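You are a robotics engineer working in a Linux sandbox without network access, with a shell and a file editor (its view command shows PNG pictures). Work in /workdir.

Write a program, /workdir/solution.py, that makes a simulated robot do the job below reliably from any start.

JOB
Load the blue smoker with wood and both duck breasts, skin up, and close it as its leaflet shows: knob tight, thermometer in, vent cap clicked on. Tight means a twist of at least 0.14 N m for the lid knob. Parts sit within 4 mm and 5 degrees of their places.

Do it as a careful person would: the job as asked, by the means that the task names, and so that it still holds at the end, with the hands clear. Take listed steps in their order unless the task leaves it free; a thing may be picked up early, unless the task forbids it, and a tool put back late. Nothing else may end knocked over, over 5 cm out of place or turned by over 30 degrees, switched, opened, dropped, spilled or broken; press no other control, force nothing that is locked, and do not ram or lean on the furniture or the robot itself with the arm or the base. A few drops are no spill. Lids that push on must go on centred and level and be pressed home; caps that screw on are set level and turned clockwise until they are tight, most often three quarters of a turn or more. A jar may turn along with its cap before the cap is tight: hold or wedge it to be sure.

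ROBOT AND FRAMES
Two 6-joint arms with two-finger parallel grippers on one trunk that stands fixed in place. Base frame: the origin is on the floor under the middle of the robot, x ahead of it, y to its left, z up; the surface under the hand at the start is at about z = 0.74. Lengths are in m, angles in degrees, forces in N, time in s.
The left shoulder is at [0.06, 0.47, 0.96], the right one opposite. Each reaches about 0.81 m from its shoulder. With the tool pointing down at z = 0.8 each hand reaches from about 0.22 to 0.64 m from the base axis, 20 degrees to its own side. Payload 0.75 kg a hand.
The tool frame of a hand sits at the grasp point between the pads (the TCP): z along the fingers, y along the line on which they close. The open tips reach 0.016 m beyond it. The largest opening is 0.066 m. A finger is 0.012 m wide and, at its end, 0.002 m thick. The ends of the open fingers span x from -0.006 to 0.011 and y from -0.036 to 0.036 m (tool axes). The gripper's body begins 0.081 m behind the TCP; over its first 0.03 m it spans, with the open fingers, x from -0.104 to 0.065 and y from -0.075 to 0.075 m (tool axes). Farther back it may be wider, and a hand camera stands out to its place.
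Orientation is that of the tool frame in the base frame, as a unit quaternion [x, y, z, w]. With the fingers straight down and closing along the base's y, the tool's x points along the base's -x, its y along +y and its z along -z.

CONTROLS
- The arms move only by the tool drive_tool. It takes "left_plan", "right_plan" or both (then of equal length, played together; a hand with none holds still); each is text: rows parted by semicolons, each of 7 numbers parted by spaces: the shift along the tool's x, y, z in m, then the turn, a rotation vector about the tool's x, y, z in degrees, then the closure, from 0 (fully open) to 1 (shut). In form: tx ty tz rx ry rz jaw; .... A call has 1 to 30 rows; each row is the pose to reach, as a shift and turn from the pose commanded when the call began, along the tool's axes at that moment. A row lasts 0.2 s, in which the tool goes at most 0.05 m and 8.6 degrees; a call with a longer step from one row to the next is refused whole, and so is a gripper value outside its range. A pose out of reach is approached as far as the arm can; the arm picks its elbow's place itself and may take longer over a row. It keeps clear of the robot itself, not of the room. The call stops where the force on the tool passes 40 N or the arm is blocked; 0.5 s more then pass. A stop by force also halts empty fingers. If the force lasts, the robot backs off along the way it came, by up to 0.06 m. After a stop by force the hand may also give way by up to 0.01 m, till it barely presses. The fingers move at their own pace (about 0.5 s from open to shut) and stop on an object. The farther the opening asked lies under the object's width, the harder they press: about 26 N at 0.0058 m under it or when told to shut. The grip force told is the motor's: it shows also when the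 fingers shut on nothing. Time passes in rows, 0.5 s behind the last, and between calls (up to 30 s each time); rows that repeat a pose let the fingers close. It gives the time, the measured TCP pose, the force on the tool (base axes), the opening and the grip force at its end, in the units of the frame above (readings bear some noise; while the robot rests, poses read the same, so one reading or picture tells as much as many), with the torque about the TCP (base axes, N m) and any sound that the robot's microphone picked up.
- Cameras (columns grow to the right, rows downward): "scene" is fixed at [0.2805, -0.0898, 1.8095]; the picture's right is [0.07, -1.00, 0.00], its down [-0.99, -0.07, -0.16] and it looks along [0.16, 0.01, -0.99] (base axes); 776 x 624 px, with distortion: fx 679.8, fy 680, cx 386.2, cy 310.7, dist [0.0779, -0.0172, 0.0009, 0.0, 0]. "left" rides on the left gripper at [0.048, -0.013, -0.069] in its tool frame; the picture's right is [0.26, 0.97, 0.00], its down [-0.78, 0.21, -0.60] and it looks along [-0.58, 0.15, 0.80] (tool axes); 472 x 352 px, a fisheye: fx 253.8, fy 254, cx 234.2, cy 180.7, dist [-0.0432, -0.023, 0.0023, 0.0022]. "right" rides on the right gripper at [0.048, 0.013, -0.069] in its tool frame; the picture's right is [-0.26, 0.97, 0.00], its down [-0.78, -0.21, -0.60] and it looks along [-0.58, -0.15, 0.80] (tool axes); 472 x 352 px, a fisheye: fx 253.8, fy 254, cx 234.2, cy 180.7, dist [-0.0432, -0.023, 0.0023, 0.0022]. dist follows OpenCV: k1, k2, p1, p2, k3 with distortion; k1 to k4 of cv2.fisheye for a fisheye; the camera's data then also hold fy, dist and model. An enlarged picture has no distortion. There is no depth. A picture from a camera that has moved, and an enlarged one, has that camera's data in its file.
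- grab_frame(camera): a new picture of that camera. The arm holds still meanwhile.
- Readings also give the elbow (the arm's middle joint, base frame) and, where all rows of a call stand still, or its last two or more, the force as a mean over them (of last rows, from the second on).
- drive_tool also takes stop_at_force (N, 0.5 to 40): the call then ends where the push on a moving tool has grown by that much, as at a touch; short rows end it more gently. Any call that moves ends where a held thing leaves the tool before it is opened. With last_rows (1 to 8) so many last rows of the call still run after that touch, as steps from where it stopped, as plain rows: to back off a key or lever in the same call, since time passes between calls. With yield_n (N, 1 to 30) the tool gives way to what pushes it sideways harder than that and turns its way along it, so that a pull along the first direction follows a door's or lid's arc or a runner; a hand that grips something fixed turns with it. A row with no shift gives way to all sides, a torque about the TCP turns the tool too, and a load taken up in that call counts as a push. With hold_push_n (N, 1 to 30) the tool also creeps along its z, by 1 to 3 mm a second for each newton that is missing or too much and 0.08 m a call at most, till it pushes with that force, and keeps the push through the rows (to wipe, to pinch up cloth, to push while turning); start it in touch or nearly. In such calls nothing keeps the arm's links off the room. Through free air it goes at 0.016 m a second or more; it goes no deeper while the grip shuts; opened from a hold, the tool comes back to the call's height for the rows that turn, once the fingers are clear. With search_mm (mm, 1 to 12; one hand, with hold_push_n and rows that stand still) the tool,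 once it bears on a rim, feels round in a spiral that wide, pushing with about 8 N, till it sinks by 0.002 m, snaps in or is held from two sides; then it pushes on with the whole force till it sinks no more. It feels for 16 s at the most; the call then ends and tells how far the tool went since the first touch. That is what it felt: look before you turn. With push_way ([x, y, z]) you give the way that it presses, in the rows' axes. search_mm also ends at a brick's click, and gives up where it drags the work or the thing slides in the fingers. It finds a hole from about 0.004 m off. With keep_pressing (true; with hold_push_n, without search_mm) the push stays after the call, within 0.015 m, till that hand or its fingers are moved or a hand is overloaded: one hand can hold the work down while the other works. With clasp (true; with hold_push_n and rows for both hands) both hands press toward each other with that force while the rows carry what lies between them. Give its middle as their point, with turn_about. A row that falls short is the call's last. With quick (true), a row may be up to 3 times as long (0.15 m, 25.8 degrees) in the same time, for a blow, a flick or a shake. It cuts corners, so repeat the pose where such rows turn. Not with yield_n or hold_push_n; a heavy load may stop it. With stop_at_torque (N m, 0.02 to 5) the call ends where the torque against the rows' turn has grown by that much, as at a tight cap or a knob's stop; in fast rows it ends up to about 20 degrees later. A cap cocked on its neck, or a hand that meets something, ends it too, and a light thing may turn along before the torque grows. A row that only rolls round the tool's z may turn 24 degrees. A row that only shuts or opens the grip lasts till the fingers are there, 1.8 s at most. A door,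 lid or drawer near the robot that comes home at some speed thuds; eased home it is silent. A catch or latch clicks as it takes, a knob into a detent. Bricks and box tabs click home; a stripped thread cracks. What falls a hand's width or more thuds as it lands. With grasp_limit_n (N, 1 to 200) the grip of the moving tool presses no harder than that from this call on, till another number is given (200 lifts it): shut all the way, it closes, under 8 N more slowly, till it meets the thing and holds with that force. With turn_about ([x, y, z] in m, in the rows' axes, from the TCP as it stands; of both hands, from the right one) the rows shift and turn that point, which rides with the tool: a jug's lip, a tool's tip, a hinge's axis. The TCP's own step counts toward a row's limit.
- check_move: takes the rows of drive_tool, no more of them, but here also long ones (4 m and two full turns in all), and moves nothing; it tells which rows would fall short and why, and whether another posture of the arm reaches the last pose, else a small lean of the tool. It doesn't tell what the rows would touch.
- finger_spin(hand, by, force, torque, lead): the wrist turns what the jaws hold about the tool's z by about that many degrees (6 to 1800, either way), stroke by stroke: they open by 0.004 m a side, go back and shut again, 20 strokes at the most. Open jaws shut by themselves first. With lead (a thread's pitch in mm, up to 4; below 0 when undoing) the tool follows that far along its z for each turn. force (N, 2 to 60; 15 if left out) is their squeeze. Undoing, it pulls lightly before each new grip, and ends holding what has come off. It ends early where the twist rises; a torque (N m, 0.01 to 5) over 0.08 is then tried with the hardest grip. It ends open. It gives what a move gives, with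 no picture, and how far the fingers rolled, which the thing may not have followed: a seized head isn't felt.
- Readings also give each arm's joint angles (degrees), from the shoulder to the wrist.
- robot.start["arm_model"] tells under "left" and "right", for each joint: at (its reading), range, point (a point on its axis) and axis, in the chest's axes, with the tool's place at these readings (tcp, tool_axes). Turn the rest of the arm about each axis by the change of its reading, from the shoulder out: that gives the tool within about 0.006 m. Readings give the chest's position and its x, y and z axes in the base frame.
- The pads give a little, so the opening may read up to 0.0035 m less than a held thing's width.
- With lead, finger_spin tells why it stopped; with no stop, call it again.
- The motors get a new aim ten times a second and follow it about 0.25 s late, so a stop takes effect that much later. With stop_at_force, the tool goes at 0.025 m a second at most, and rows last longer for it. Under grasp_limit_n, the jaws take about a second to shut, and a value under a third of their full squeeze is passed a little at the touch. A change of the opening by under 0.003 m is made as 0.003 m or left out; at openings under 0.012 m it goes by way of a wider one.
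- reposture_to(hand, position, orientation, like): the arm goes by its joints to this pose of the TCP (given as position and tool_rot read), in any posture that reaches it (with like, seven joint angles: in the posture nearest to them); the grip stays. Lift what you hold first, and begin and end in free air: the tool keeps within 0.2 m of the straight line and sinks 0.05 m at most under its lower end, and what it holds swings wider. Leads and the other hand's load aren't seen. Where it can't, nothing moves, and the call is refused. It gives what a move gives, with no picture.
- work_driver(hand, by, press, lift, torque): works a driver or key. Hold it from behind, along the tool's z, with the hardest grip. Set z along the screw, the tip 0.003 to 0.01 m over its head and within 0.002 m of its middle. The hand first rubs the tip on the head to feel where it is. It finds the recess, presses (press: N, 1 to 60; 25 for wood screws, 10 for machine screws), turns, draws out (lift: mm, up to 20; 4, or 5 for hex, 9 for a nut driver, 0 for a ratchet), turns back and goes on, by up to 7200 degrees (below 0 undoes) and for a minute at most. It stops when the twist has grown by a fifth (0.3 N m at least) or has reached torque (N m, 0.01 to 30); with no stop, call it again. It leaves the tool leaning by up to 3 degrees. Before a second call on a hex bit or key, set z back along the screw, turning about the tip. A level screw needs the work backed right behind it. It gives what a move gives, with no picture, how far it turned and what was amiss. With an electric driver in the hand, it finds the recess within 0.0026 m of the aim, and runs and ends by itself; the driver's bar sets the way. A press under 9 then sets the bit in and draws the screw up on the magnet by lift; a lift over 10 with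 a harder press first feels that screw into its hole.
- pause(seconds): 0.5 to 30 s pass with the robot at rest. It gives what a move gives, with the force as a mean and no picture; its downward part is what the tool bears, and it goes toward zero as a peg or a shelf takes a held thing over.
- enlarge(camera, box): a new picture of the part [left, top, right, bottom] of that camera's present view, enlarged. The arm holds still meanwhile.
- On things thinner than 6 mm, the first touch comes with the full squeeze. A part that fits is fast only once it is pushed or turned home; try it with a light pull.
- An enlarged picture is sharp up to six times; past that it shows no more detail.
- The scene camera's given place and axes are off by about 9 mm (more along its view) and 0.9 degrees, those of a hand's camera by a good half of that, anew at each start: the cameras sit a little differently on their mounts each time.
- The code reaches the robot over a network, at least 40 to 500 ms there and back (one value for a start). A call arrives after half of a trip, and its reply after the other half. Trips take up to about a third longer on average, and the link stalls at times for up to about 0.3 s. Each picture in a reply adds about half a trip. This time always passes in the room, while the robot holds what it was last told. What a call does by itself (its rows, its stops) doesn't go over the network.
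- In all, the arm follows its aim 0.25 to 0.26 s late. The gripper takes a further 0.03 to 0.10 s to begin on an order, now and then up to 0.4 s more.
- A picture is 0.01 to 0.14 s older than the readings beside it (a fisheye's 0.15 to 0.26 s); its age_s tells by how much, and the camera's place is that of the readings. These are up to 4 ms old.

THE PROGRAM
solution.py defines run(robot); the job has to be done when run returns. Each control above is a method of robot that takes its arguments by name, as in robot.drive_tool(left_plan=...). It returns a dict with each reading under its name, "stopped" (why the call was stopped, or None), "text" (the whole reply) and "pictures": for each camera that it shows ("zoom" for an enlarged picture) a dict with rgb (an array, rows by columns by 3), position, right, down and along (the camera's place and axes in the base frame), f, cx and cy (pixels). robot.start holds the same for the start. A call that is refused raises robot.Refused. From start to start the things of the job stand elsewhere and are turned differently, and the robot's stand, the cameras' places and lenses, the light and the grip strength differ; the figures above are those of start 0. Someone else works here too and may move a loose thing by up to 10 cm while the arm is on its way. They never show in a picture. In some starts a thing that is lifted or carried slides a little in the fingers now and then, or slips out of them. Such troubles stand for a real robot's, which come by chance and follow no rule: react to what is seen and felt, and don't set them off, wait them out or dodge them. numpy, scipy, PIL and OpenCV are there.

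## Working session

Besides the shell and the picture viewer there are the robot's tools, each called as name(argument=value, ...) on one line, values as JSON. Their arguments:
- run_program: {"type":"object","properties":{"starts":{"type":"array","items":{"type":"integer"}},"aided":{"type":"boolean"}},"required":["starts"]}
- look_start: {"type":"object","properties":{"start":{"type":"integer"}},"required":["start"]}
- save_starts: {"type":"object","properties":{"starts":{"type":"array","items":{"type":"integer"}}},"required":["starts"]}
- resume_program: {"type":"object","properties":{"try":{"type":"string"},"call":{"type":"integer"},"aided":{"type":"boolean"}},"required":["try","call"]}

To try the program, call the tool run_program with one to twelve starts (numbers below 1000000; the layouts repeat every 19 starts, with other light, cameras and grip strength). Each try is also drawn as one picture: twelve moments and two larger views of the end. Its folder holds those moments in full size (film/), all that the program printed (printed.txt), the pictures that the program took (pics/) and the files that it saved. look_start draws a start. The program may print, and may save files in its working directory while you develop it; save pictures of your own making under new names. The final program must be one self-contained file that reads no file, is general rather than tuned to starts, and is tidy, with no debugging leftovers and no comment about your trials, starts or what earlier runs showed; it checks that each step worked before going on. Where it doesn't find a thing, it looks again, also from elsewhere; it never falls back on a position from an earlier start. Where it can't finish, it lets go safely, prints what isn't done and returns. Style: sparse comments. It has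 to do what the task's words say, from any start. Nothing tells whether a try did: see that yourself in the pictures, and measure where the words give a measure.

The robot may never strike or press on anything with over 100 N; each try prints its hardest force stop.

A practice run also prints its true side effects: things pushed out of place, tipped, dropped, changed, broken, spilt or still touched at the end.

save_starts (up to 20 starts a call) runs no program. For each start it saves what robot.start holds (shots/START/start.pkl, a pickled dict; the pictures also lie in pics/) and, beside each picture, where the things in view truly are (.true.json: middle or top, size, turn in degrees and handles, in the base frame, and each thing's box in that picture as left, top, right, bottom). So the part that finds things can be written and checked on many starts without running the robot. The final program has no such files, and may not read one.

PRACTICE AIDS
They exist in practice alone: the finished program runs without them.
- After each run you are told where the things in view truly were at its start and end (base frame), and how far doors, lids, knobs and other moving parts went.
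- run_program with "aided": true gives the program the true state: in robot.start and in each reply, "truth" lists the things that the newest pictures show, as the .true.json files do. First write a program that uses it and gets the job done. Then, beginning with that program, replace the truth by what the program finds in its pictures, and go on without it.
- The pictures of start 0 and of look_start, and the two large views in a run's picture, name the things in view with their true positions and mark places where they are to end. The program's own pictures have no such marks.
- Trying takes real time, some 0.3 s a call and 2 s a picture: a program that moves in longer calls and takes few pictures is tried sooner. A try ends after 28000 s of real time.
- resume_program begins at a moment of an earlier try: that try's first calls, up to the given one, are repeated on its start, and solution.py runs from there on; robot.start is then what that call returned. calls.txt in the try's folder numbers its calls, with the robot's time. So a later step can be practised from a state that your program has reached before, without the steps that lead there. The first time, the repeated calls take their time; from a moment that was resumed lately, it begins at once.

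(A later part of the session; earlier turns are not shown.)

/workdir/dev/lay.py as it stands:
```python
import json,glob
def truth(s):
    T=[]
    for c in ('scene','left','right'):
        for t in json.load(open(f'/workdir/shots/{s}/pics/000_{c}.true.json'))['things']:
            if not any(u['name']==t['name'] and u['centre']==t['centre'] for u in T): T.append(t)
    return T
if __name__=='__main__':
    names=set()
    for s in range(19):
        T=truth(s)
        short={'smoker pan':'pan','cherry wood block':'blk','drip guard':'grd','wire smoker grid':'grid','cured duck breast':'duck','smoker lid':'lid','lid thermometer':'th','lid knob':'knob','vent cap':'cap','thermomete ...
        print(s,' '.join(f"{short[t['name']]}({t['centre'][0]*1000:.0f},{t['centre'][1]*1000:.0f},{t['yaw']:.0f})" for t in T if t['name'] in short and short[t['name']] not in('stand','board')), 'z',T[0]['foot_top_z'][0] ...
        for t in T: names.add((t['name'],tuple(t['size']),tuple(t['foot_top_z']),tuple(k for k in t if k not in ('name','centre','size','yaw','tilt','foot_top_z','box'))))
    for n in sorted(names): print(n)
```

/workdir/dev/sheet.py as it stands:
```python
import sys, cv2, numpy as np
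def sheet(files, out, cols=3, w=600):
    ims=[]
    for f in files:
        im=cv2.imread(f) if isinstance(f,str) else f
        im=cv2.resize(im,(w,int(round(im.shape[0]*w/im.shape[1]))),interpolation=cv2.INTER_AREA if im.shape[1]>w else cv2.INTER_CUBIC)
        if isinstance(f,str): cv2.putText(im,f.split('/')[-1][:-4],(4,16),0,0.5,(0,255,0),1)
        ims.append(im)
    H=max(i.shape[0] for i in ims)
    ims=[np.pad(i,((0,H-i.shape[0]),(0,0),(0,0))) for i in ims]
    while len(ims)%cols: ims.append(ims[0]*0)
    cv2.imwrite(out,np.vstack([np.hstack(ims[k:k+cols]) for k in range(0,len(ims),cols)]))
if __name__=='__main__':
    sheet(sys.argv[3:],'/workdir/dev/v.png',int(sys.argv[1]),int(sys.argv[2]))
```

View /workdir/dev/v1.png

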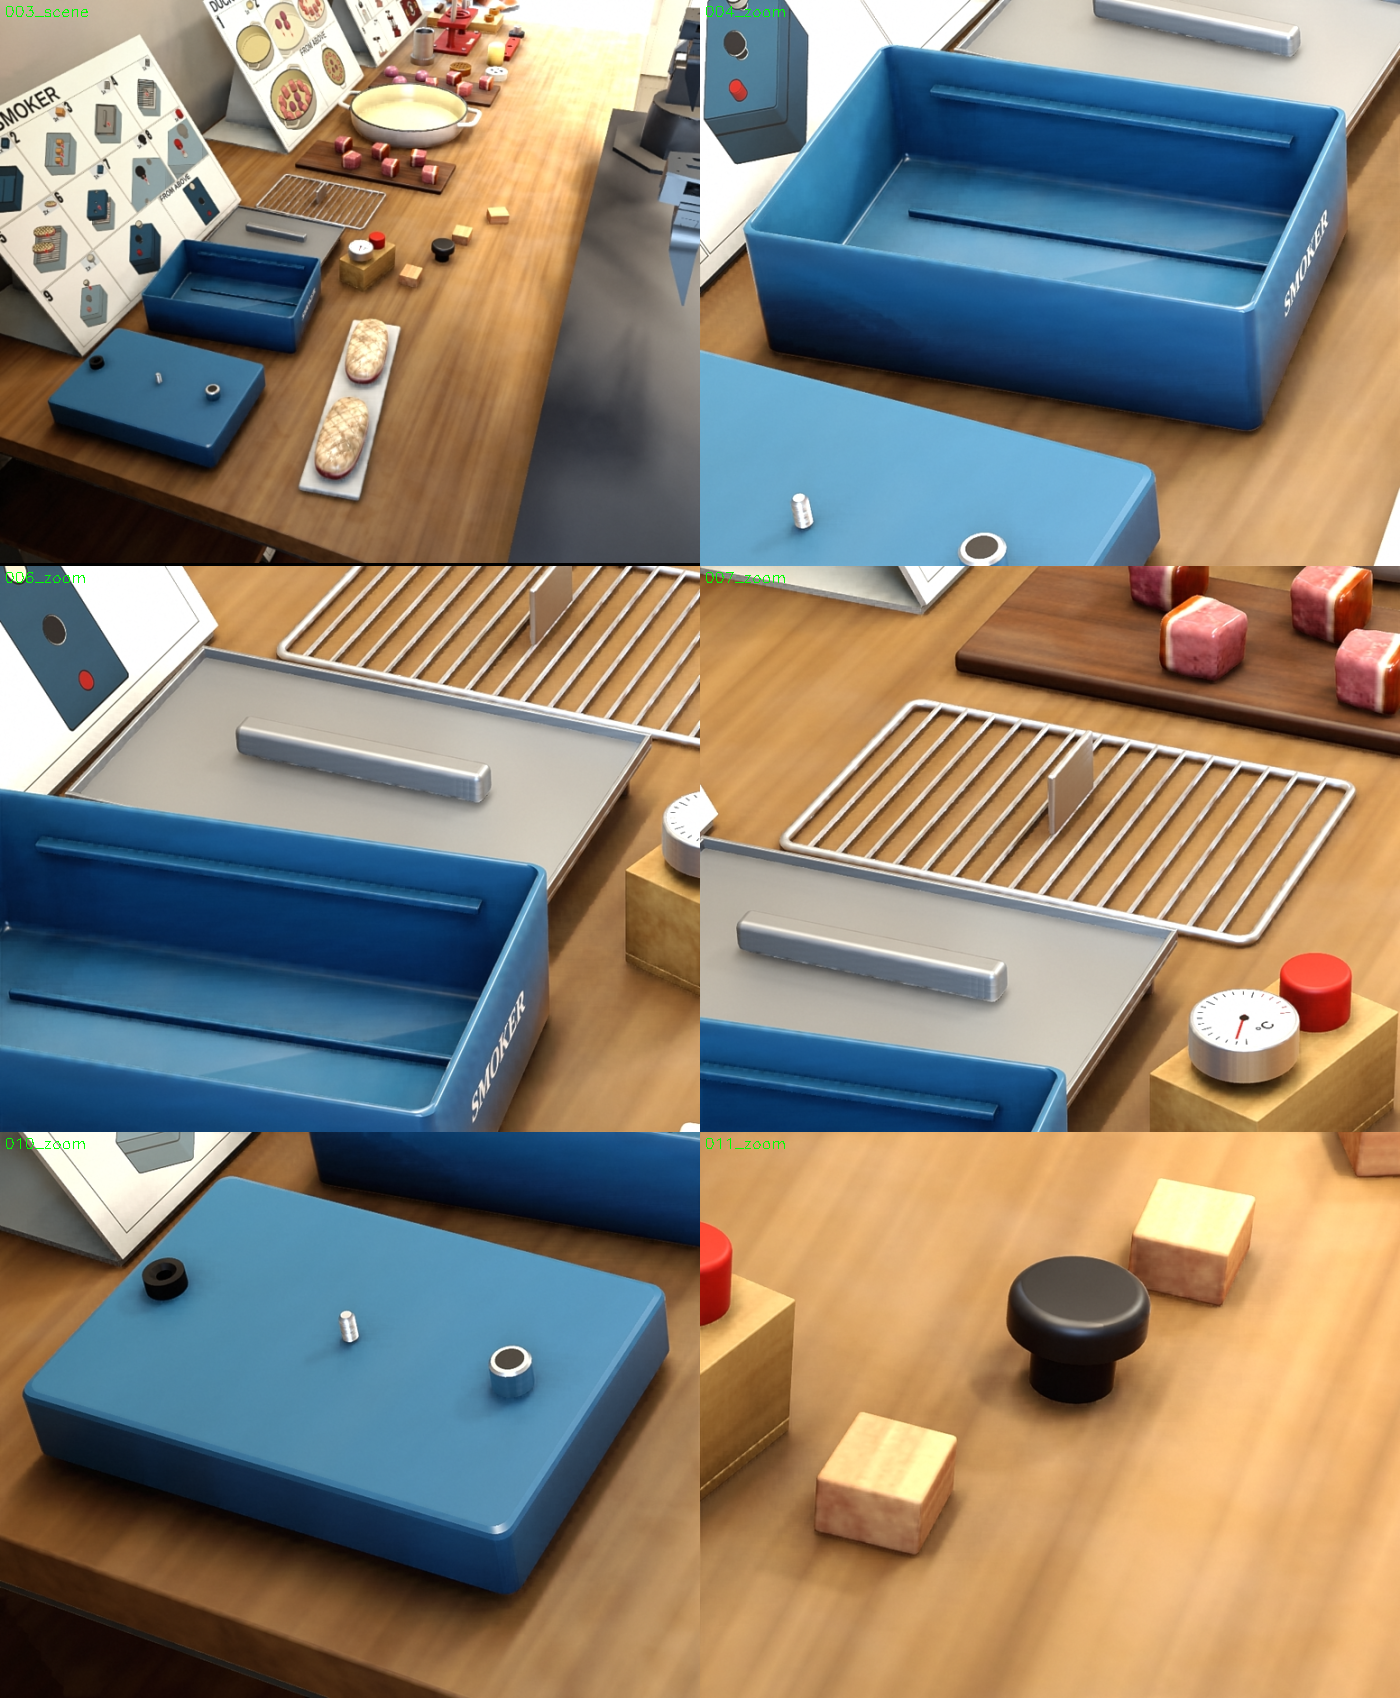

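View /workdir/dev/v.png

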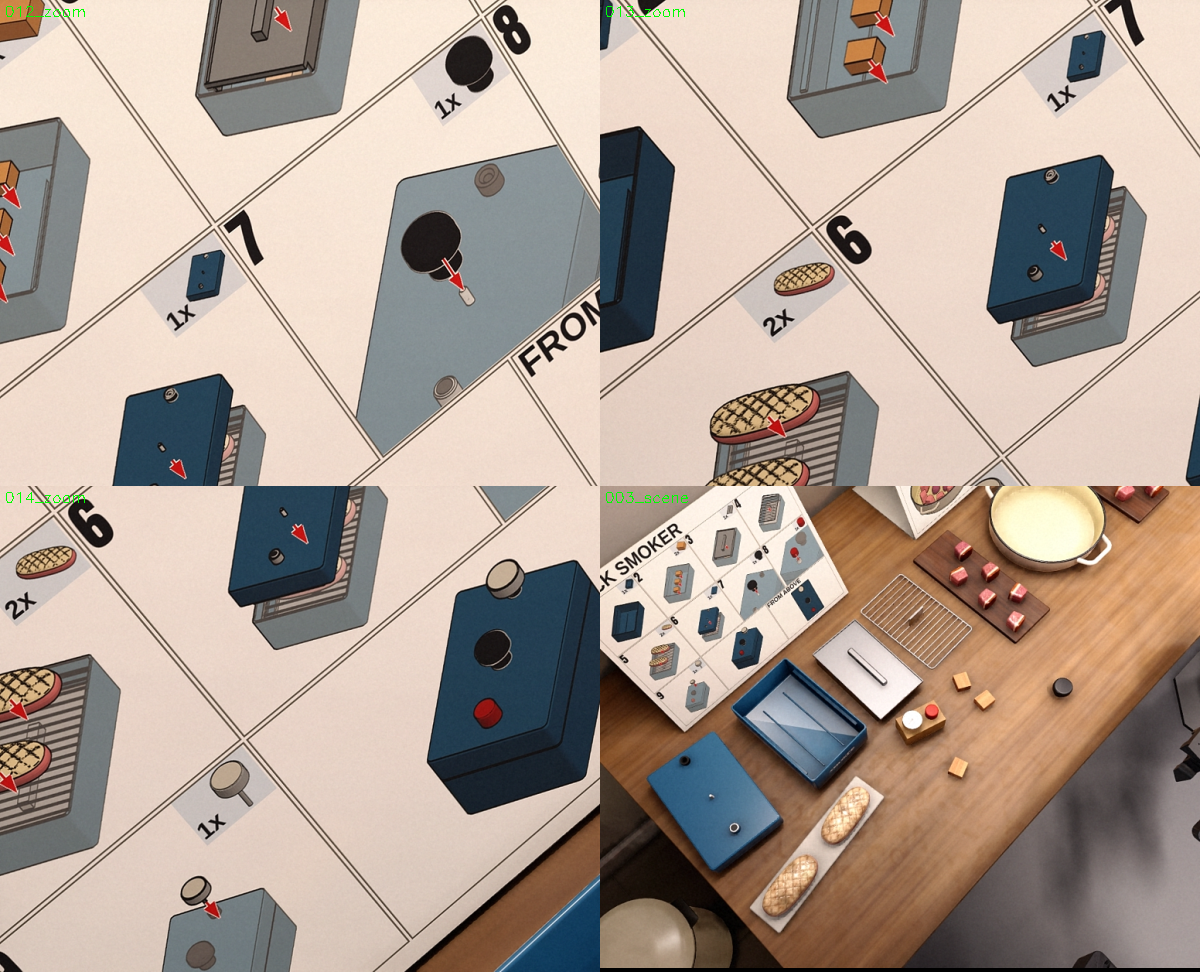

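```bash
cd /workdir && cat > dev/base.py <<'EOF'
import pickle, numpy as np, os, sys, cv2
from scipy.spatial.transform import Rotation as Rot
np.set_printoptions(precision=4, suppress=True, linewidth=170)
DOWN=np.diag([-1.,1,-1])
def rotv(v): return Rot.from_rotvec(v).as_matrix()
def rz(d): return rotv([0,0,np.radians(d)])
def ry(d): return rotv([0,np.radians(d),0])
def rx(d): return rotv([np.radians(d),0,0])
def logr(R): return Rot.from_matrix(R).as_rotvec()
def pose(p,R=np.eye(3)):
    T=np.eye(4); T[:3,:3]=R; T[:3,3]=p; return T
inv=np.linalg.inv
def app(T,P): return np.asarray(P)@T[:3,:3].T+T[:3,3]
def campose(c):
    R=np.c_[c['right'],c['down'],c['along']]; u,_,v=np.linalg.svd(R); return pose(c['position'],u@v)
def projc(c,P):
    P=np.atleast_2d(P); x,y,z=P.T
    if c.get('model')=='fisheye':
        r=np.hypot(x,y)+1e-12; t=np.arctan2(r,z); k=c['dist']; t2=t*t
        s=t*(1+t2*(k[0]+t2*(k[1]+t2*(k[2]+t2*k[3]))))/r
        a,b=x*s,y*s
    else:
        a,b=x/z,y/z
        if 'dist' in c:
            k=c['dist']; r2=a*a+b*b; s=1+r2*(k[0]+r2*(k[1]+r2*k[4]))
            a,b=a*s+2*k[2]*a*b+k[3]*(r2+2*a*a), b*s+k[2]*(r2+2*b*b)+2*k[3]*a*b
    return np.c_[c['f']*a+c['cx'],c.get('fy',c['f'])*b+c['cy']]
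def proj(c,P): return projc(c,app(inv(campose(c)),np.atleast_2d(P)))
class Kin:
    def __init__(s,m):
        i=[0,1,3,4,5,6]
        s.q0=np.radians(m['at'])[i]; s.p=np.array(m['point'])[i]+[0,0,0.96]; a=np.array(m['axis'])[i]; s.a=a/np.linalg.norm(a,axis=1)[:,None]
        R=np.array(m['tool_axes']).T; u,_,v=np.linalg.svd(R); s.T0=pose(np.array(m['tcp'])+[0,0,0.96],u@v)
    def fk(s,q,jac=False):
        T=np.eye(4); P=[];A=[]
        for k in range(6):
            P.append(app(T,s.p[k])); A.append(T[:3,:3]@s.a[k])
            R=rotv(s.a[k]*(q[k]-s.q0[k])); T=T@pose(s.p[k]-R@s.p[k],R)
        T=T@s.T0
        if not jac: return T
        P,A=np.array(P),np.array(A)
        return T,np.r_[np.cross(A,T[:3,3]-P).T,A.T]
    def ik(s,T,q):
        q=q.copy()
        for _ in range(50):
            F,J=s.fk(q,True); e=np.r_[T[:3,3]-F[:3,3],logr(T[:3,:3]@F[:3,:3].T)]
            d=np.linalg.solve(J.T@J+1e-7*np.eye(6),J.T@e); q+=d*min(1,0.3/(abs(d).max()+1e-12))
            if abs(d).max()<1e-7: break
        return q
def readT(r,h): return pose(r[h+'_position'],Rot.from_quat(r[h+'_tool_rot']).as_matrix())
def readq(r,h): return np.radians(r[h+'_joint angles'])[[0,1,3,4,5,6]]
class Arm:
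    def __init__(s,robot,h,log):
        s.robot,s.h,s.log=robot,h,log; s.kin=Kin(robot.start['arm_model'][h]); s.r=robot.start; s.cmd=None; s.jaw=0
    def repost(s,T):
        s.r=s.robot.reposture_to(hand=s.h,position=list(T[:3,3]),orientation=list(Rot.from_matrix(T[:3,:3]).as_quat())); s.cmd=T.copy(); s.log.append(('repost',s.h,s.cmd,s.r))
    def park(s):
        sg=1 if s.h=='left' else -1
        s.repost(pose([0.05,sg*0.2,1.03],rz(-sg*90)@DOWN))
    def go(s,T,step=0.03,jaw=None,hold=0,nmin=1,**kw):
        if jaw is not None: s.jaw=jaw
        D=inv(s.cmd)@T; d=D[:3,3]; rv=np.degrees(logr(D[:3,:3]))
        n=int(max(nmin,np.ceil(np.linalg.norm(d)/step),np.ceil(np.linalg.norm(rv)/8)))
        rows=[[*(d*min(k,n)/n),*(rv*min(k,n)/n),s.jaw] for k in range(1,n+1+hold)]
        s.r=s.robot.drive_tool(**{s.h+'_plan':';'.join(' '.join('%.6f'%v for v in r) for r in rows)},**kw)
        s.cmd=T.copy(); s.log.append(('go',s.h,s.cmd,s.r)); return s.r
    def by(s,d,**kw): return s.go(pose(s.cmd[:3,3]+d,s.cmd[:3,:3]),**kw)
    def snap(s,cam=None):
        r=s.robot.grab_frame(camera=cam or s.h); s.log.append(('snap',s.h,s.cmd,r)); return r
    def zoom(s,box,cam=None):
        r=s.robot.enlarge(camera=cam or s.h,box=box); s.log.append(('zoom',s.h,s.cmd,r)); return r
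    @property
    def T(s): return readT(s.r,s.h)
    def show(s,tag=''):
        r=s.r;h=s.h; q=readq(r,h)
        print(tag,'t',r['clock'],'p',np.array(r[h+'_position']),'err',np.round((s.T[:3,3]-s.cmd[:3,3])*1000,1),'F',r[h+'_contact_force'],'M',r[h+'_torque'],'w',r[h+'_gripper_width'],r[h+'_grip_force'],r['stopped'] or '')
def thing(r,name): return [t for t in r['truth'] if t['name']==name]
EOF
cat > dev/x1.py <<'EOF'
def run(robot):
    log=[('start',None,None,robot.start)]
    L,R=Arm(robot,'left',log),Arm(robot,'right',log)
    try:
        L.park();R.park()
        L.snap('scene')
        L.zoom([35,70,165,174],'scene'); L.zoom([15,170,145,274],'scene'); L.zoom([90,130,220,234],'scene'); L.zoom([50,310,280,495],'scene'); L.zoom([160,215,370,385],'scene')
        L.repost(pose([0.50,0.25,0.93],DOWN)); L.show()
        L.go(pose([0.56,0.25,0.86],DOWN)); L.show(); L.snap()
        for ax in range(3):
            for sg in (1,-1,-1,1):
                for k in range(5):
                    d=np.zeros(3); d[ax]=sg*0.002
                    L.by(d)
                    if k==4 or k==1: L.snap()
        for p,Rm in (([0.5,0.15,0.9],DOWN),([0.55,0.3,0.9],rz(-40)@DOWN),([0.6,0.25,0.86],rz(40)@DOWN),([0.6,0.2,0.9],rz(90)@DOWN),([0.6,0.2,0.9],rz(-20)@DOWN),([0.62,0.1,0.88],rz(-35)@ry(-30)@DOWN),([0.45,0.25,0.9],ry(-20)@DOWN),([0.4,0.2,0.82],ry(-30)@DOWN),([0.45,0.2,1.0],DOWN)):
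            L.go(pose(p,Rm)); L.show(); L.snap()
        L.go(L.cmd,jaw=1,hold=3); L.snap(); L.zoom([150,80,330,260])
        L.go(L.cmd,jaw=0.5,hold=3); L.snap()
    finally:
        pickle.dump(log,open('log.pkl','wb'))
EOF
cat dev/base.py dev/x1.py > solution.py
```

```text
(no output)
```

run_program(starts=[3], aided=true)

```text
start 3: the program ran to its end; ended at 91 s after 118 calls; force stops 0; side effects: none; picture: runs/007_start3/film.png
truly, at the start (base frame, m): smoker pan middle [0.587, 0.066, 0.771], turned -88.0 degrees; cherry wood block middle [0.383, -0.21, 0.748], turned -95.0 degrees; cherry wood block middle [0.33, -0.076, 0.748], turned -69.0 degrees; cherry wood block middle [0.439, -0.209, 0.748], turned 155.0 degrees; drip guard middle [0.583, -0.099, 0.758], turned -91.0 degrees; wire smoker grid middle [0.599, -0.25, 0.755], turned -88.0 degrees; cured duck breast middle [0.394, 0.267, 0.761], turned -85.0 degrees; cured duck breast middle [0.412, 0.125, 0.761], turned -81.0 degrees; smoker lid middle [0.591, 0.262, 0.766], turned -96.0 degrees; lid thermometer middle [0.441, -0.072, 0.772], turned -107.0 degrees; lid knob middle [0.294, -0.327, 0.754], turned 175.0 degrees; vent cap middle [0.429, -0.11, 0.788], turned 73.0 degrees; thermometer stand middle [0.436, -0.089, 0.76], turned -107.0 degrees; smoked duck chunk middle [0.449, -0.374, 0.762], turned 99.0 degrees; smoked duck chunk middle [0.523, -0.374, 0.762], turned 90.0 degrees; narrow meat board middle [0.403, 0.196, 0.744], turned -83.0 degrees
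truly, at the end (base frame, m): smoker pan middle [0.587, 0.066, 0.771], turned -88.0 degrees; cherry wood block middle [0.383, -0.21, 0.748], turned -95.0 degrees; cherry wood block middle [0.33, -0.076, 0.748], turned -69.0 degrees; cherry wood block middle [0.439, -0.209, 0.748], turned 155.0 degrees; drip guard middle [0.583, -0.099, 0.758], turned -91.0 degrees; wire smoker grid middle [0.599, -0.25, 0.755], turned -88.0 degrees; cured duck breast middle [0.394, 0.267, 0.761], turned -85.0 degrees; cured duck breast middle [0.412, 0.125, 0.761], turned -81.0 degrees; smoker lid middle [0.591, 0.262, 0.766], turned -96.0 degrees; lid thermometer middle [0.441, -0.072, 0.772], turned -107.0 degrees; lid knob middle [0.294, -0.327, 0.754], turned 175.0 degrees; vent cap middle [0.429, -0.11, 0.788], turned 73.0 degrees; narrow meat board middle [0.403, 0.196, 0.744], turned -83.0 degrees; thermometer stand middle [0.436, -0.089, 0.76], turned -107.0 degrees
 t 6.9 p [0.4949 0.2503 0.9237] err [-5.1  0.3 -6.3] F [-16.1, 7.6, -1.1] M [0.1, 0.32, 0.0] w 0.0659 0.0 
 t 8.4 p [0.5528 0.2505 0.8525] err [-7.2  0.5 -7.5] F [-20.7, 9.1, 1.0] M [-0.05, 0.14, 0.05] w 0.0659 0.1 
 t 67.2 p [0.4957 0.1562 0.8684] err [ -4.3   6.2 -31.6] F [-0.1, 0.6, -7.6] M [-0.07, -0.29, -0.09] w 0.0659 0.0 
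 t 69.3 p [0.5476 0.3011 0.8746] err [ -2.4   1.1 -25.4] F [9.4, -3.1, -5.1] M [-0.18, -0.24, 0.06] w 0.0659 0.1 
 t 72.2 p [0.5974 0.2532 0.8516] err [-2.6  3.2 -8.4] F [-27.9, 11.7, -1.0] M [-0.11, -0.27, -0.04] w 0.0659 0.0 
 t 74.1 p [0.5975 0.2229 0.8728] err [ -2.5  22.9 -27.2] F [-14.6, 7.8, 1.2] M [-0.02, -0.28, -0.03] w 0.0659 0.1 
 t 78.1 p [0.5961 0.2215 0.8702] err [ -3.9  21.5 -29.8] F [-2.2, 1.2, 0.4] M [-0.13, -0.14, 0.06] w 0.0659 0.0 
 t 80.1 p [0.5777 0.1239 0.828 ] err [-42.3  23.9 -52. ] F [23.4, -12.2, -4.3] M [0.18, 0.23, -0.08] w 0.0659 0.1 
 t 82.6 p [0.4748 0.3181 0.8646] err [ 24.8  68.1 -35.4] F [12.5, -4.7, -5.7] M [-0.16, -0.25, -0.03] w 0.0659 0.0 
 t 84.7 p [0.4145 0.2906 0.8034] err [ 14.5  90.6 -16.6] F [0.8, 0.0, 1.6] M [0.24, 0.01, 0.2] w 0.0659 0.0 
 t 85.9 p [0.4108 0.2912 0.8012] err [ -39.2   91.2 -198.8] F [-3.1, 2.8, 1.7] M [-0.26, -0.05, -0.19] w 0.0659 0.1
```

```bash
cd /workdir && cat > dev/a1.py <<'EOF'
from base import *
log=pickle.load(open('/workdir/runs/007_start3/log.pkl','rb'))
K=Kin(log[0][3]['arm_model']['left'])
std=('clock','left_','right_','chest')
for i,(k,h,c,r) in enumerate(log):
    if k in('go','repost') and h=='left':
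        q=readq(r,h); T=readT(r,h); F=K.fk(q); qc=K.ik(c,q)
        extra=[l for l in r['text'].split('\n') if not l.startswith(std) and l]
        print(i,k,r['clock'],'cmd',np.round(c[:3,3]*1000),'err',np.round((T[:3,3]-c[:3,3])*1000,1),'fk',np.round((F[:3,3]-T[:3,3])*1000,1),'dq',np.round(np.degrees(q-qc),1),r['stopped'] or '',extra or '') if (i<45 or i>88) else 0
EOF
cd dev && python3 a1.py
```

```text
1 repost 1.6 cmd [  50.  200. 1030.] err [ 1.3 -2.  -6.7] fk [0.1 0.1 0. ] dq [-0.3  1.6 -0.2 -0.   0.2  0.4]  
9 repost 6.9 cmd [500. 250. 930.] err [-5.1  0.3 -6.3] fk [ 0.1  0.4 -0.5] dq [ 0.2  0.3  0.8 -0.1  0.2 -0. ]  
10 go 8.4 cmd [560. 250. 860.] err [-7.2  0.5 -7.5] fk [ 0.   0.1 -0.3] dq [ 0.3 -0.   1.6 -0.  -0.2  0.4]  ["left joints allow a turn about the tool's z of: [190.0, -150.0]"]
12 go 9.4 cmd [562. 250. 860.] err [-5.3 -0.4 -7.9] fk [-0.4 -0.5 -0.5] dq [ 0.3  0.2  1.2 -0.  -0.4  0.4]  ["left joints allow a turn about the tool's z of: [190.0, -150.0]"]
13 go 10.3 cmd [564. 250. 860.] err [-5.3 -0.1 -7.7] fk [0.  0.1 0.5] dq [ 0.2  0.1  1.3 -0.  -0.4  0.4]  ["left joints allow a turn about the tool's z of: [190.0, -150.0]"]
15 go 11.4 cmd [566. 250. 860.] err [-4.4 -0.1 -8.1] fk [-0.1 -0.   0.3] dq [ 0.2  0.3  1.  -0.  -0.3  0.4]  ["left joints allow a turn about the tool's z of: [190.0, -150.0]"]
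16 go 12.2 cmd [568. 250. 860.] err [-4.8  0.  -7.5] fk [-0.2  0.2 -0.1] dq [ 0.2  0.2  1.1 -0.  -0.3  0.3]  ["left joints allow a turn about the tool's z of: [190.0, -150.0]"]
17 go 13.1 cmd [570. 250. 860.] err [-4.   0.1 -8.2] fk [ 0.2 -0.2  0.4] dq [ 0.2  0.4  0.7 -0.  -0.2  0.3]  ["left joints allow a turn about the tool's z of: [190.0, -150.0]"]
19 go 14.2 cmd [568. 250. 860.] err [-1.7  0.1 -8.2] fk [-0.1  0.2 -0. ] dq [ 0.1  1.  -0.3 -0.1  0.3  0.2]  ["left joints allow a turn about the tool's z of: [190.0, -150.0]"]
20 go 15.0 cmd [566. 250. 860.] err [ -1.9   1.2 -11.9] fk [ 0.1 -0.1  0.2] dq [ 0.   1.5 -0.5 -0.1  0.5  0.2]  ["left joints allow a turn about the tool's z of: [190.0, -150.0]"]
22 go 16.1 cmd [564. 250. 860.] err [ -3.8   2.4 -19.2] fk [0.5 0.3 0.4] dq [-0.1  2.   0.  -0.1  0.1  0.1]  ["left joints allow a turn about the tool's z of: [190.0, -150.0]"]
23 go 17.0 cmd [562. 250. 860.] err [ -4.4   2.1 -22.7] fk [-0.3 -0.  -0.1] dq [ 0.   2.4 -0.1 -0.1  0.2 -0. ]  ["left joints allow a turn about the tool's z of: [190.0, -150.0]"]
24 go 17.8 cmd [560. 250. 860.] err [ -4.5   2.2 -25.3] fk [-0.3 -0.2 -0.4] dq [ 0.1  2.9 -0.3 -0.1  0.3  0. ]  ["left joints allow a turn about the tool's z of: [190.0, -150.0]"]
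26 go 18.9 cmd [558. 250. 860.] err [ -4.6   3.1 -27.9] fk [ 0.  -0.3  0.6] dq [-0.   3.1 -0.5 -0.1  0.4 -0.1]  ["left joints allow a turn about the tool's z of: [190.0, -150.0]"]
27 go 19.8 cmd [556. 250. 860.] err [ -4.8   3.6 -26.9] fk [0.1 0.1 0.3] dq [-0.1  3.  -0.3 -0.1  0.4 -0.2]  ["left joints allow a turn about the tool's z of: [200.0, -150.0]"]
29 go 20.9 cmd [554. 250. 860.] err [ -5.2   3.7 -26.9] fk [ 0.5 -0.1  0.1] dq [-0.1  2.9 -0.1 -0.1  0.2 -0.2]  ["left joints allow a turn about the tool's z of: [200.0, -150.0]"]
30 go 21.7 cmd [552. 250. 860.] err [ -6.1   2.9 -27.2] fk [ 0.3 -0.   0.6] dq [ 0.   2.8  0.2 -0.1  0.  -0. ]  ["left joints allow a turn about the tool's z of: [200.0, -150.0]"]
31 go 22.6 cmd [550. 250. 860.] err [ -6.1   3.5 -26.8] fk [0.4 0.3 0. ] dq [-0.1  2.8  0.2 -0.1  0.1 -0. ]  ["left joints allow a turn about the tool's z of: [200.0, -150.0]"]
33 go 23.6 cmd [552. 250. 860.] err [ -8.2   3.3 -26.6] fk [ 0.1 -0.4 -0.2] dq [ 0.1  2.4  1.  -0.1 -0.3  0.1]  ["left joints allow a turn about the tool's z of: [200.0, -150.0]"]
34 go 24.5 cmd [554. 250. 860.] err [ -7.    1.8 -21.4] fk [ 0.1 -0.3  0.4] dq [ 0.2  1.8  0.8 -0.1 -0.1  0.1]  ["left joints allow a turn about the tool's z of: [200.0, -150.0]"]
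36 go 25.6 cmd [556. 250. 860.] err [ -6.8   0.8 -18.2] fk [-0.3 -0.1  0.2] dq [ 0.3  1.4  1.  -0.1 -0.2  0.2]  ["left joints allow a turn about the tool's z of: [200.0, -150.0]"]
37 go 26.5 cmd [558. 250. 860.] err [ -5.6   0.  -13.7] fk [-0.3  0.3  0.2] dq [ 0.3  0.9  0.9 -0.1 -0.2  0.3]  ["left joints allow a turn about the tool's z of: [190.0, -150.0]"]
38 go 27.3 cmd [560. 250. 860.] err [-4.9  0.4 -9.6] fk [-0.4 -0.3  0.1] dq [ 0.3  0.5  1.  -0.1 -0.2  0.3]  ["left joints allow a turn about the tool's z of: [190.0, -150.0]"]
40 go 28.4 cmd [560. 252. 860.] err [-4.  -0.4 -9.3] fk [-0.   0.   0.3] dq [ 0.2  0.7  0.5 -0.1 -0.   0.4]  ["left joints allow a turn about the tool's z of: [190.0, -150.0]"]
41 go 29.2 cmd [560. 254. 860.] err [-3.2 -0.6 -9.8] fk [ 0.1 -0.1 -0.2] dq [ 0.2  1.   0.1 -0.1  0.   0.4]  ["left joints allow a turn about the tool's z of: [190.0, -150.0]"]
43 go 30.3 cmd [560. 256. 860.] err [ -3.2  -0.5 -10.4] fk [-0.1 -0.1 -0.6] dq [ 0.2  1.2 -0.  -0.1  0.2  0.4]  ["left joints allow a turn about the tool's z of: [190.0, -150.0]"]
44 go 31.2 cmd [560. 258. 860.] err [ -2.8  -0.6 -11.1] fk [-0.2 -0.  -0.4] dq [ 0.2  1.4 -0.3 -0.1  0.4  0.4]  ["left joints allow a turn about the tool's z of: [190.0, -150.0]"]
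89 go 61.7 cmd [560. 250. 852.] err [ -2.7   0.9 -10.5] fk [0.1 0.1 0.4] dq [ 0.1  0.9  0.3 -0.1 -0.2  0.2]  ["left joints allow a turn about the tool's z of: [190.0, -150.0]"]
90 go 62.6 cmd [560. 250. 854.] err [ -3.5   1.1 -12.6] fk [0.2 0.2 0.5] dq [ 0.1  1.   0.5 -0.1 -0.2  0.2]  ["left joints allow a turn about the tool's z of: [190.0, -150.0]"]
92 go 63.7 cmd [560. 250. 856.] err [ -4.6   1.5 -13.8] fk [0.2 0.3 0.2] dq [ 0.1  1.1  0.5 -0.1 -0.   0.2]  ["left joints allow a turn about the tool's z of: [190.0, -150.0]"]
93 go 64.5 cmd [560. 250. 858.] err [ -4.7   1.6 -15.6] fk [-0.   0.3  0. ] dq [ 0.1  1.3  0.7 -0.1 -0.2  0.2]  ["left joints allow a turn about the tool's z of: [190.0, -150.0]"]
94 go 65.4 cmd [560. 250. 860.] err [ -5.2   2.3 -17. ] fk [ 0.4 -0.3  0.5] dq [ 0.1  1.4  0.7 -0.1 -0.2  0.2]  ["left joints allow a turn about the tool's z of: [190.0, -150.0]"]
96 go 67.2 cmd [500. 150. 900.] err [ -4.3   6.2 -31.6] fk [-0.5 -0.3 -0.3] dq [-0.1  2.9  0.9 -0.2 -0.1 -0.3]  ["left joints allow a turn about the tool's z of: [210.0, -140.0]"]
98 go 69.3 cmd [550. 300. 900.] err [ -2.4   1.1 -25.4] fk [ 0.2 -0.1 -0.2] dq [-0.   3.  -0.4  0.   0.1  0.3]  ["left joints allow a turn about the tool's z of: [150.0, -190.0]"]
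100 go 72.2 cmd [600. 250. 860.] err [-2.6  3.2 -8.4] fk [-0.1 -0.2 -0.4] dq [-0.2  0.2  1.4 -0.  -0.6 -0.4]  ["left joints allow a turn about the tool's z of: [230.0, -110.0]"]
102 go 74.1 cmd [600. 200. 900.] err [ -2.5  22.9 -27.2] fk [ 0.3  0.2 -0.1] dq [ -1.9   2.3   0.   -0.1  -1.5 -22.4]  ['left hand out of reach, approached as far as the arm can: row 5 (row 5: the arm is stretched; short by 0.008 m and 6.0 degrees)', "left joints allow a turn about the tool's z of: [270.0, -80.0]"]
104 go 78.1 cmd [600. 200. 900.] err [ -3.9  21.5 -29.8] fk [0.  0.7 0.5] dq [ -1.8   2.5   0.   -0.   -1.3 -21.9]  ["left joints allow a turn about the tool's z of: [160.0, -190.0]"]
106 go 80.1 cmd [620. 100. 880.] err [-42.3  23.9 -52. ] fk [0.1 0.1 0.4] dq [ -3.3  -4.8  18.4  15.9  -6.7 -32.5]  ["left joints allow a turn about the tool's z of: [140.0, -210.0]"]
108 go 82.6 cmd [450. 250. 900.] err [ 24.8  68.1 -35.4] fk [ 0.1 -0.2 -0.3] dq [-14.4   2.    4.6  16.4  -8.9 -45.5]  ["left joints allow a turn about the tool's z of: [170.0, -170.0]"]
110 go 84.7 cmd [400. 200. 820.] err [ 14.5  90.6 -16.6] fk [-0.1  0.4 -0.4] dq [-19.3  -4.9  14.4 -14.3 -24.6 -17.7]  ["left joints allow a turn about the tool's z of: [260.0, -100.0]"]
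112 go 85.9 cmd [ 450.  200. 1000.] err [ -39.2   91.2 -198.8] fk [0.2 0.2 0. ] dq [ -5.4  -7.4  63.6 -57.1 -82.4  30.1]  ["left hand out of reach, approached as far as the arm can: row 1 (row 1: the arm can't take that pose from this posture; short by 0.024 m and 4.0 degrees)", "left joints allow a turn about the tool's z of: [240.0, -120.0]"]
114 go 88.0 cmd [ 450.  200. 1000.] err [ -40.3   90.7 -199.4] fk [0.2 0.5 0.1] dq [ -5.4  -7.4  63.6 -53.3 -82.4  26.3]  ["left joints allow a turn about the tool's z of: [240.0, -120.0]"]
117 go 90.1 cmd [ 450.  200. 1000.] err [ -40.1   90.3 -199.3] fk [0.  0.3 0.1] dq [ -5.4  -7.4  63.6 -53.3 -82.6  26.3]  ["left joints allow a turn about the tool's z of: [240.0, -120.0]"]
```

```bash
cd /workdir
P=runs/007_start3/pics; ls $P | grep png | tr '\n' ' '; python3 dev/sheet.py 3 472 $P/011_left.png $P/099_left.png $P/107_left.png $P/111_left.png $P/115_left.png $P/116_zoom.png
```

```text
000_left.png 000_right.png 000_scene.png 003_scene.png 004_zoom.png 005_zoom.png 006_zoom.png 007_zoom.png 008_zoom.png 011_left.png 015_left.png 019_left.png 023_left.png 027_left.png 030_left.png 035_left.png 038_left.png 043_left.png 046_left.png 051_left.png 054_left.png 058_left.png 062_left.png 066_left.png 070_left.png 074_left.png 077_left.png 082_left.png 085_left.png 090_left.png 093_left.png 098_left.png 101_left.png 105_left.png 108_left.png 110_left.png 112_left.png 115_left.png 118_left.png 120_left.png 122_left.png 125_left.png 127_left.png 129_left.png 130_zoom.png 133_left.png [ WARN:0@0.015] global loadsave.cpp:275 findDecoder imread_('runs/007_start3/pics/099_left.png'): can't open/read file: check file path/integrity
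Traceback (most recent call last):
  File "/workdir/dev/sheet.py", line 14, in <module>
    sheet(sys.argv[3:],'/workdir/dev/v.png',int(sys.argv[1]),int(sys.argv[2]))
    ~~~~~^^^^^^^^^^^^^^^^^^^^^^^^^^^^^^^^^^^^^^^^^^^^^^^^^^^^^^^^^^^^^^^^^^^^^
  File "/workdir/dev/sheet.py", line 6, in sheet
    im=cv2.resize(im,(w,int(round(im.shape[0]*w/im.shape[1]))),interpolation=cv2.INTER_AREA if im.shape[1]>w else cv2.INTER_CUBIC)
                                  ^^^^^^^^
AttributeError: 'NoneType' object has no attribute 'shape'
```

View /workdir/dev/v.png

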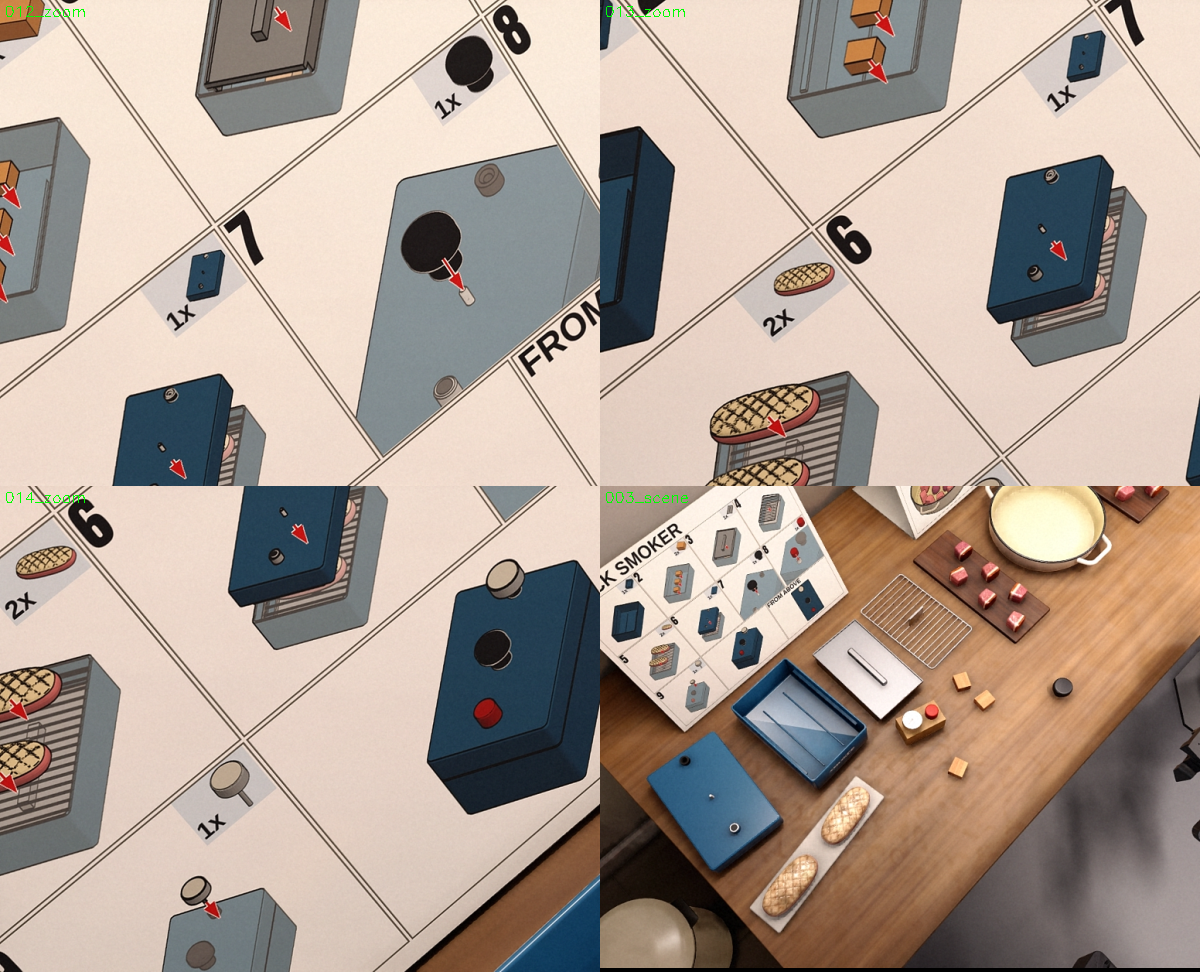

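```bash
cd /workdir && P=runs/007_start3/pics; python3 dev/sheet.py 3 472 $P/011_left.png $P/110_left.png $P/120_left.png $P/125_left.png $P/129_left.png $P/130_zoom.png; cp dev/v.png dev/v1.png; python3 dev/sheet.py 2 776 $P/004_zoom.png $P/005_zoom.png
```

```text
(no output)
```

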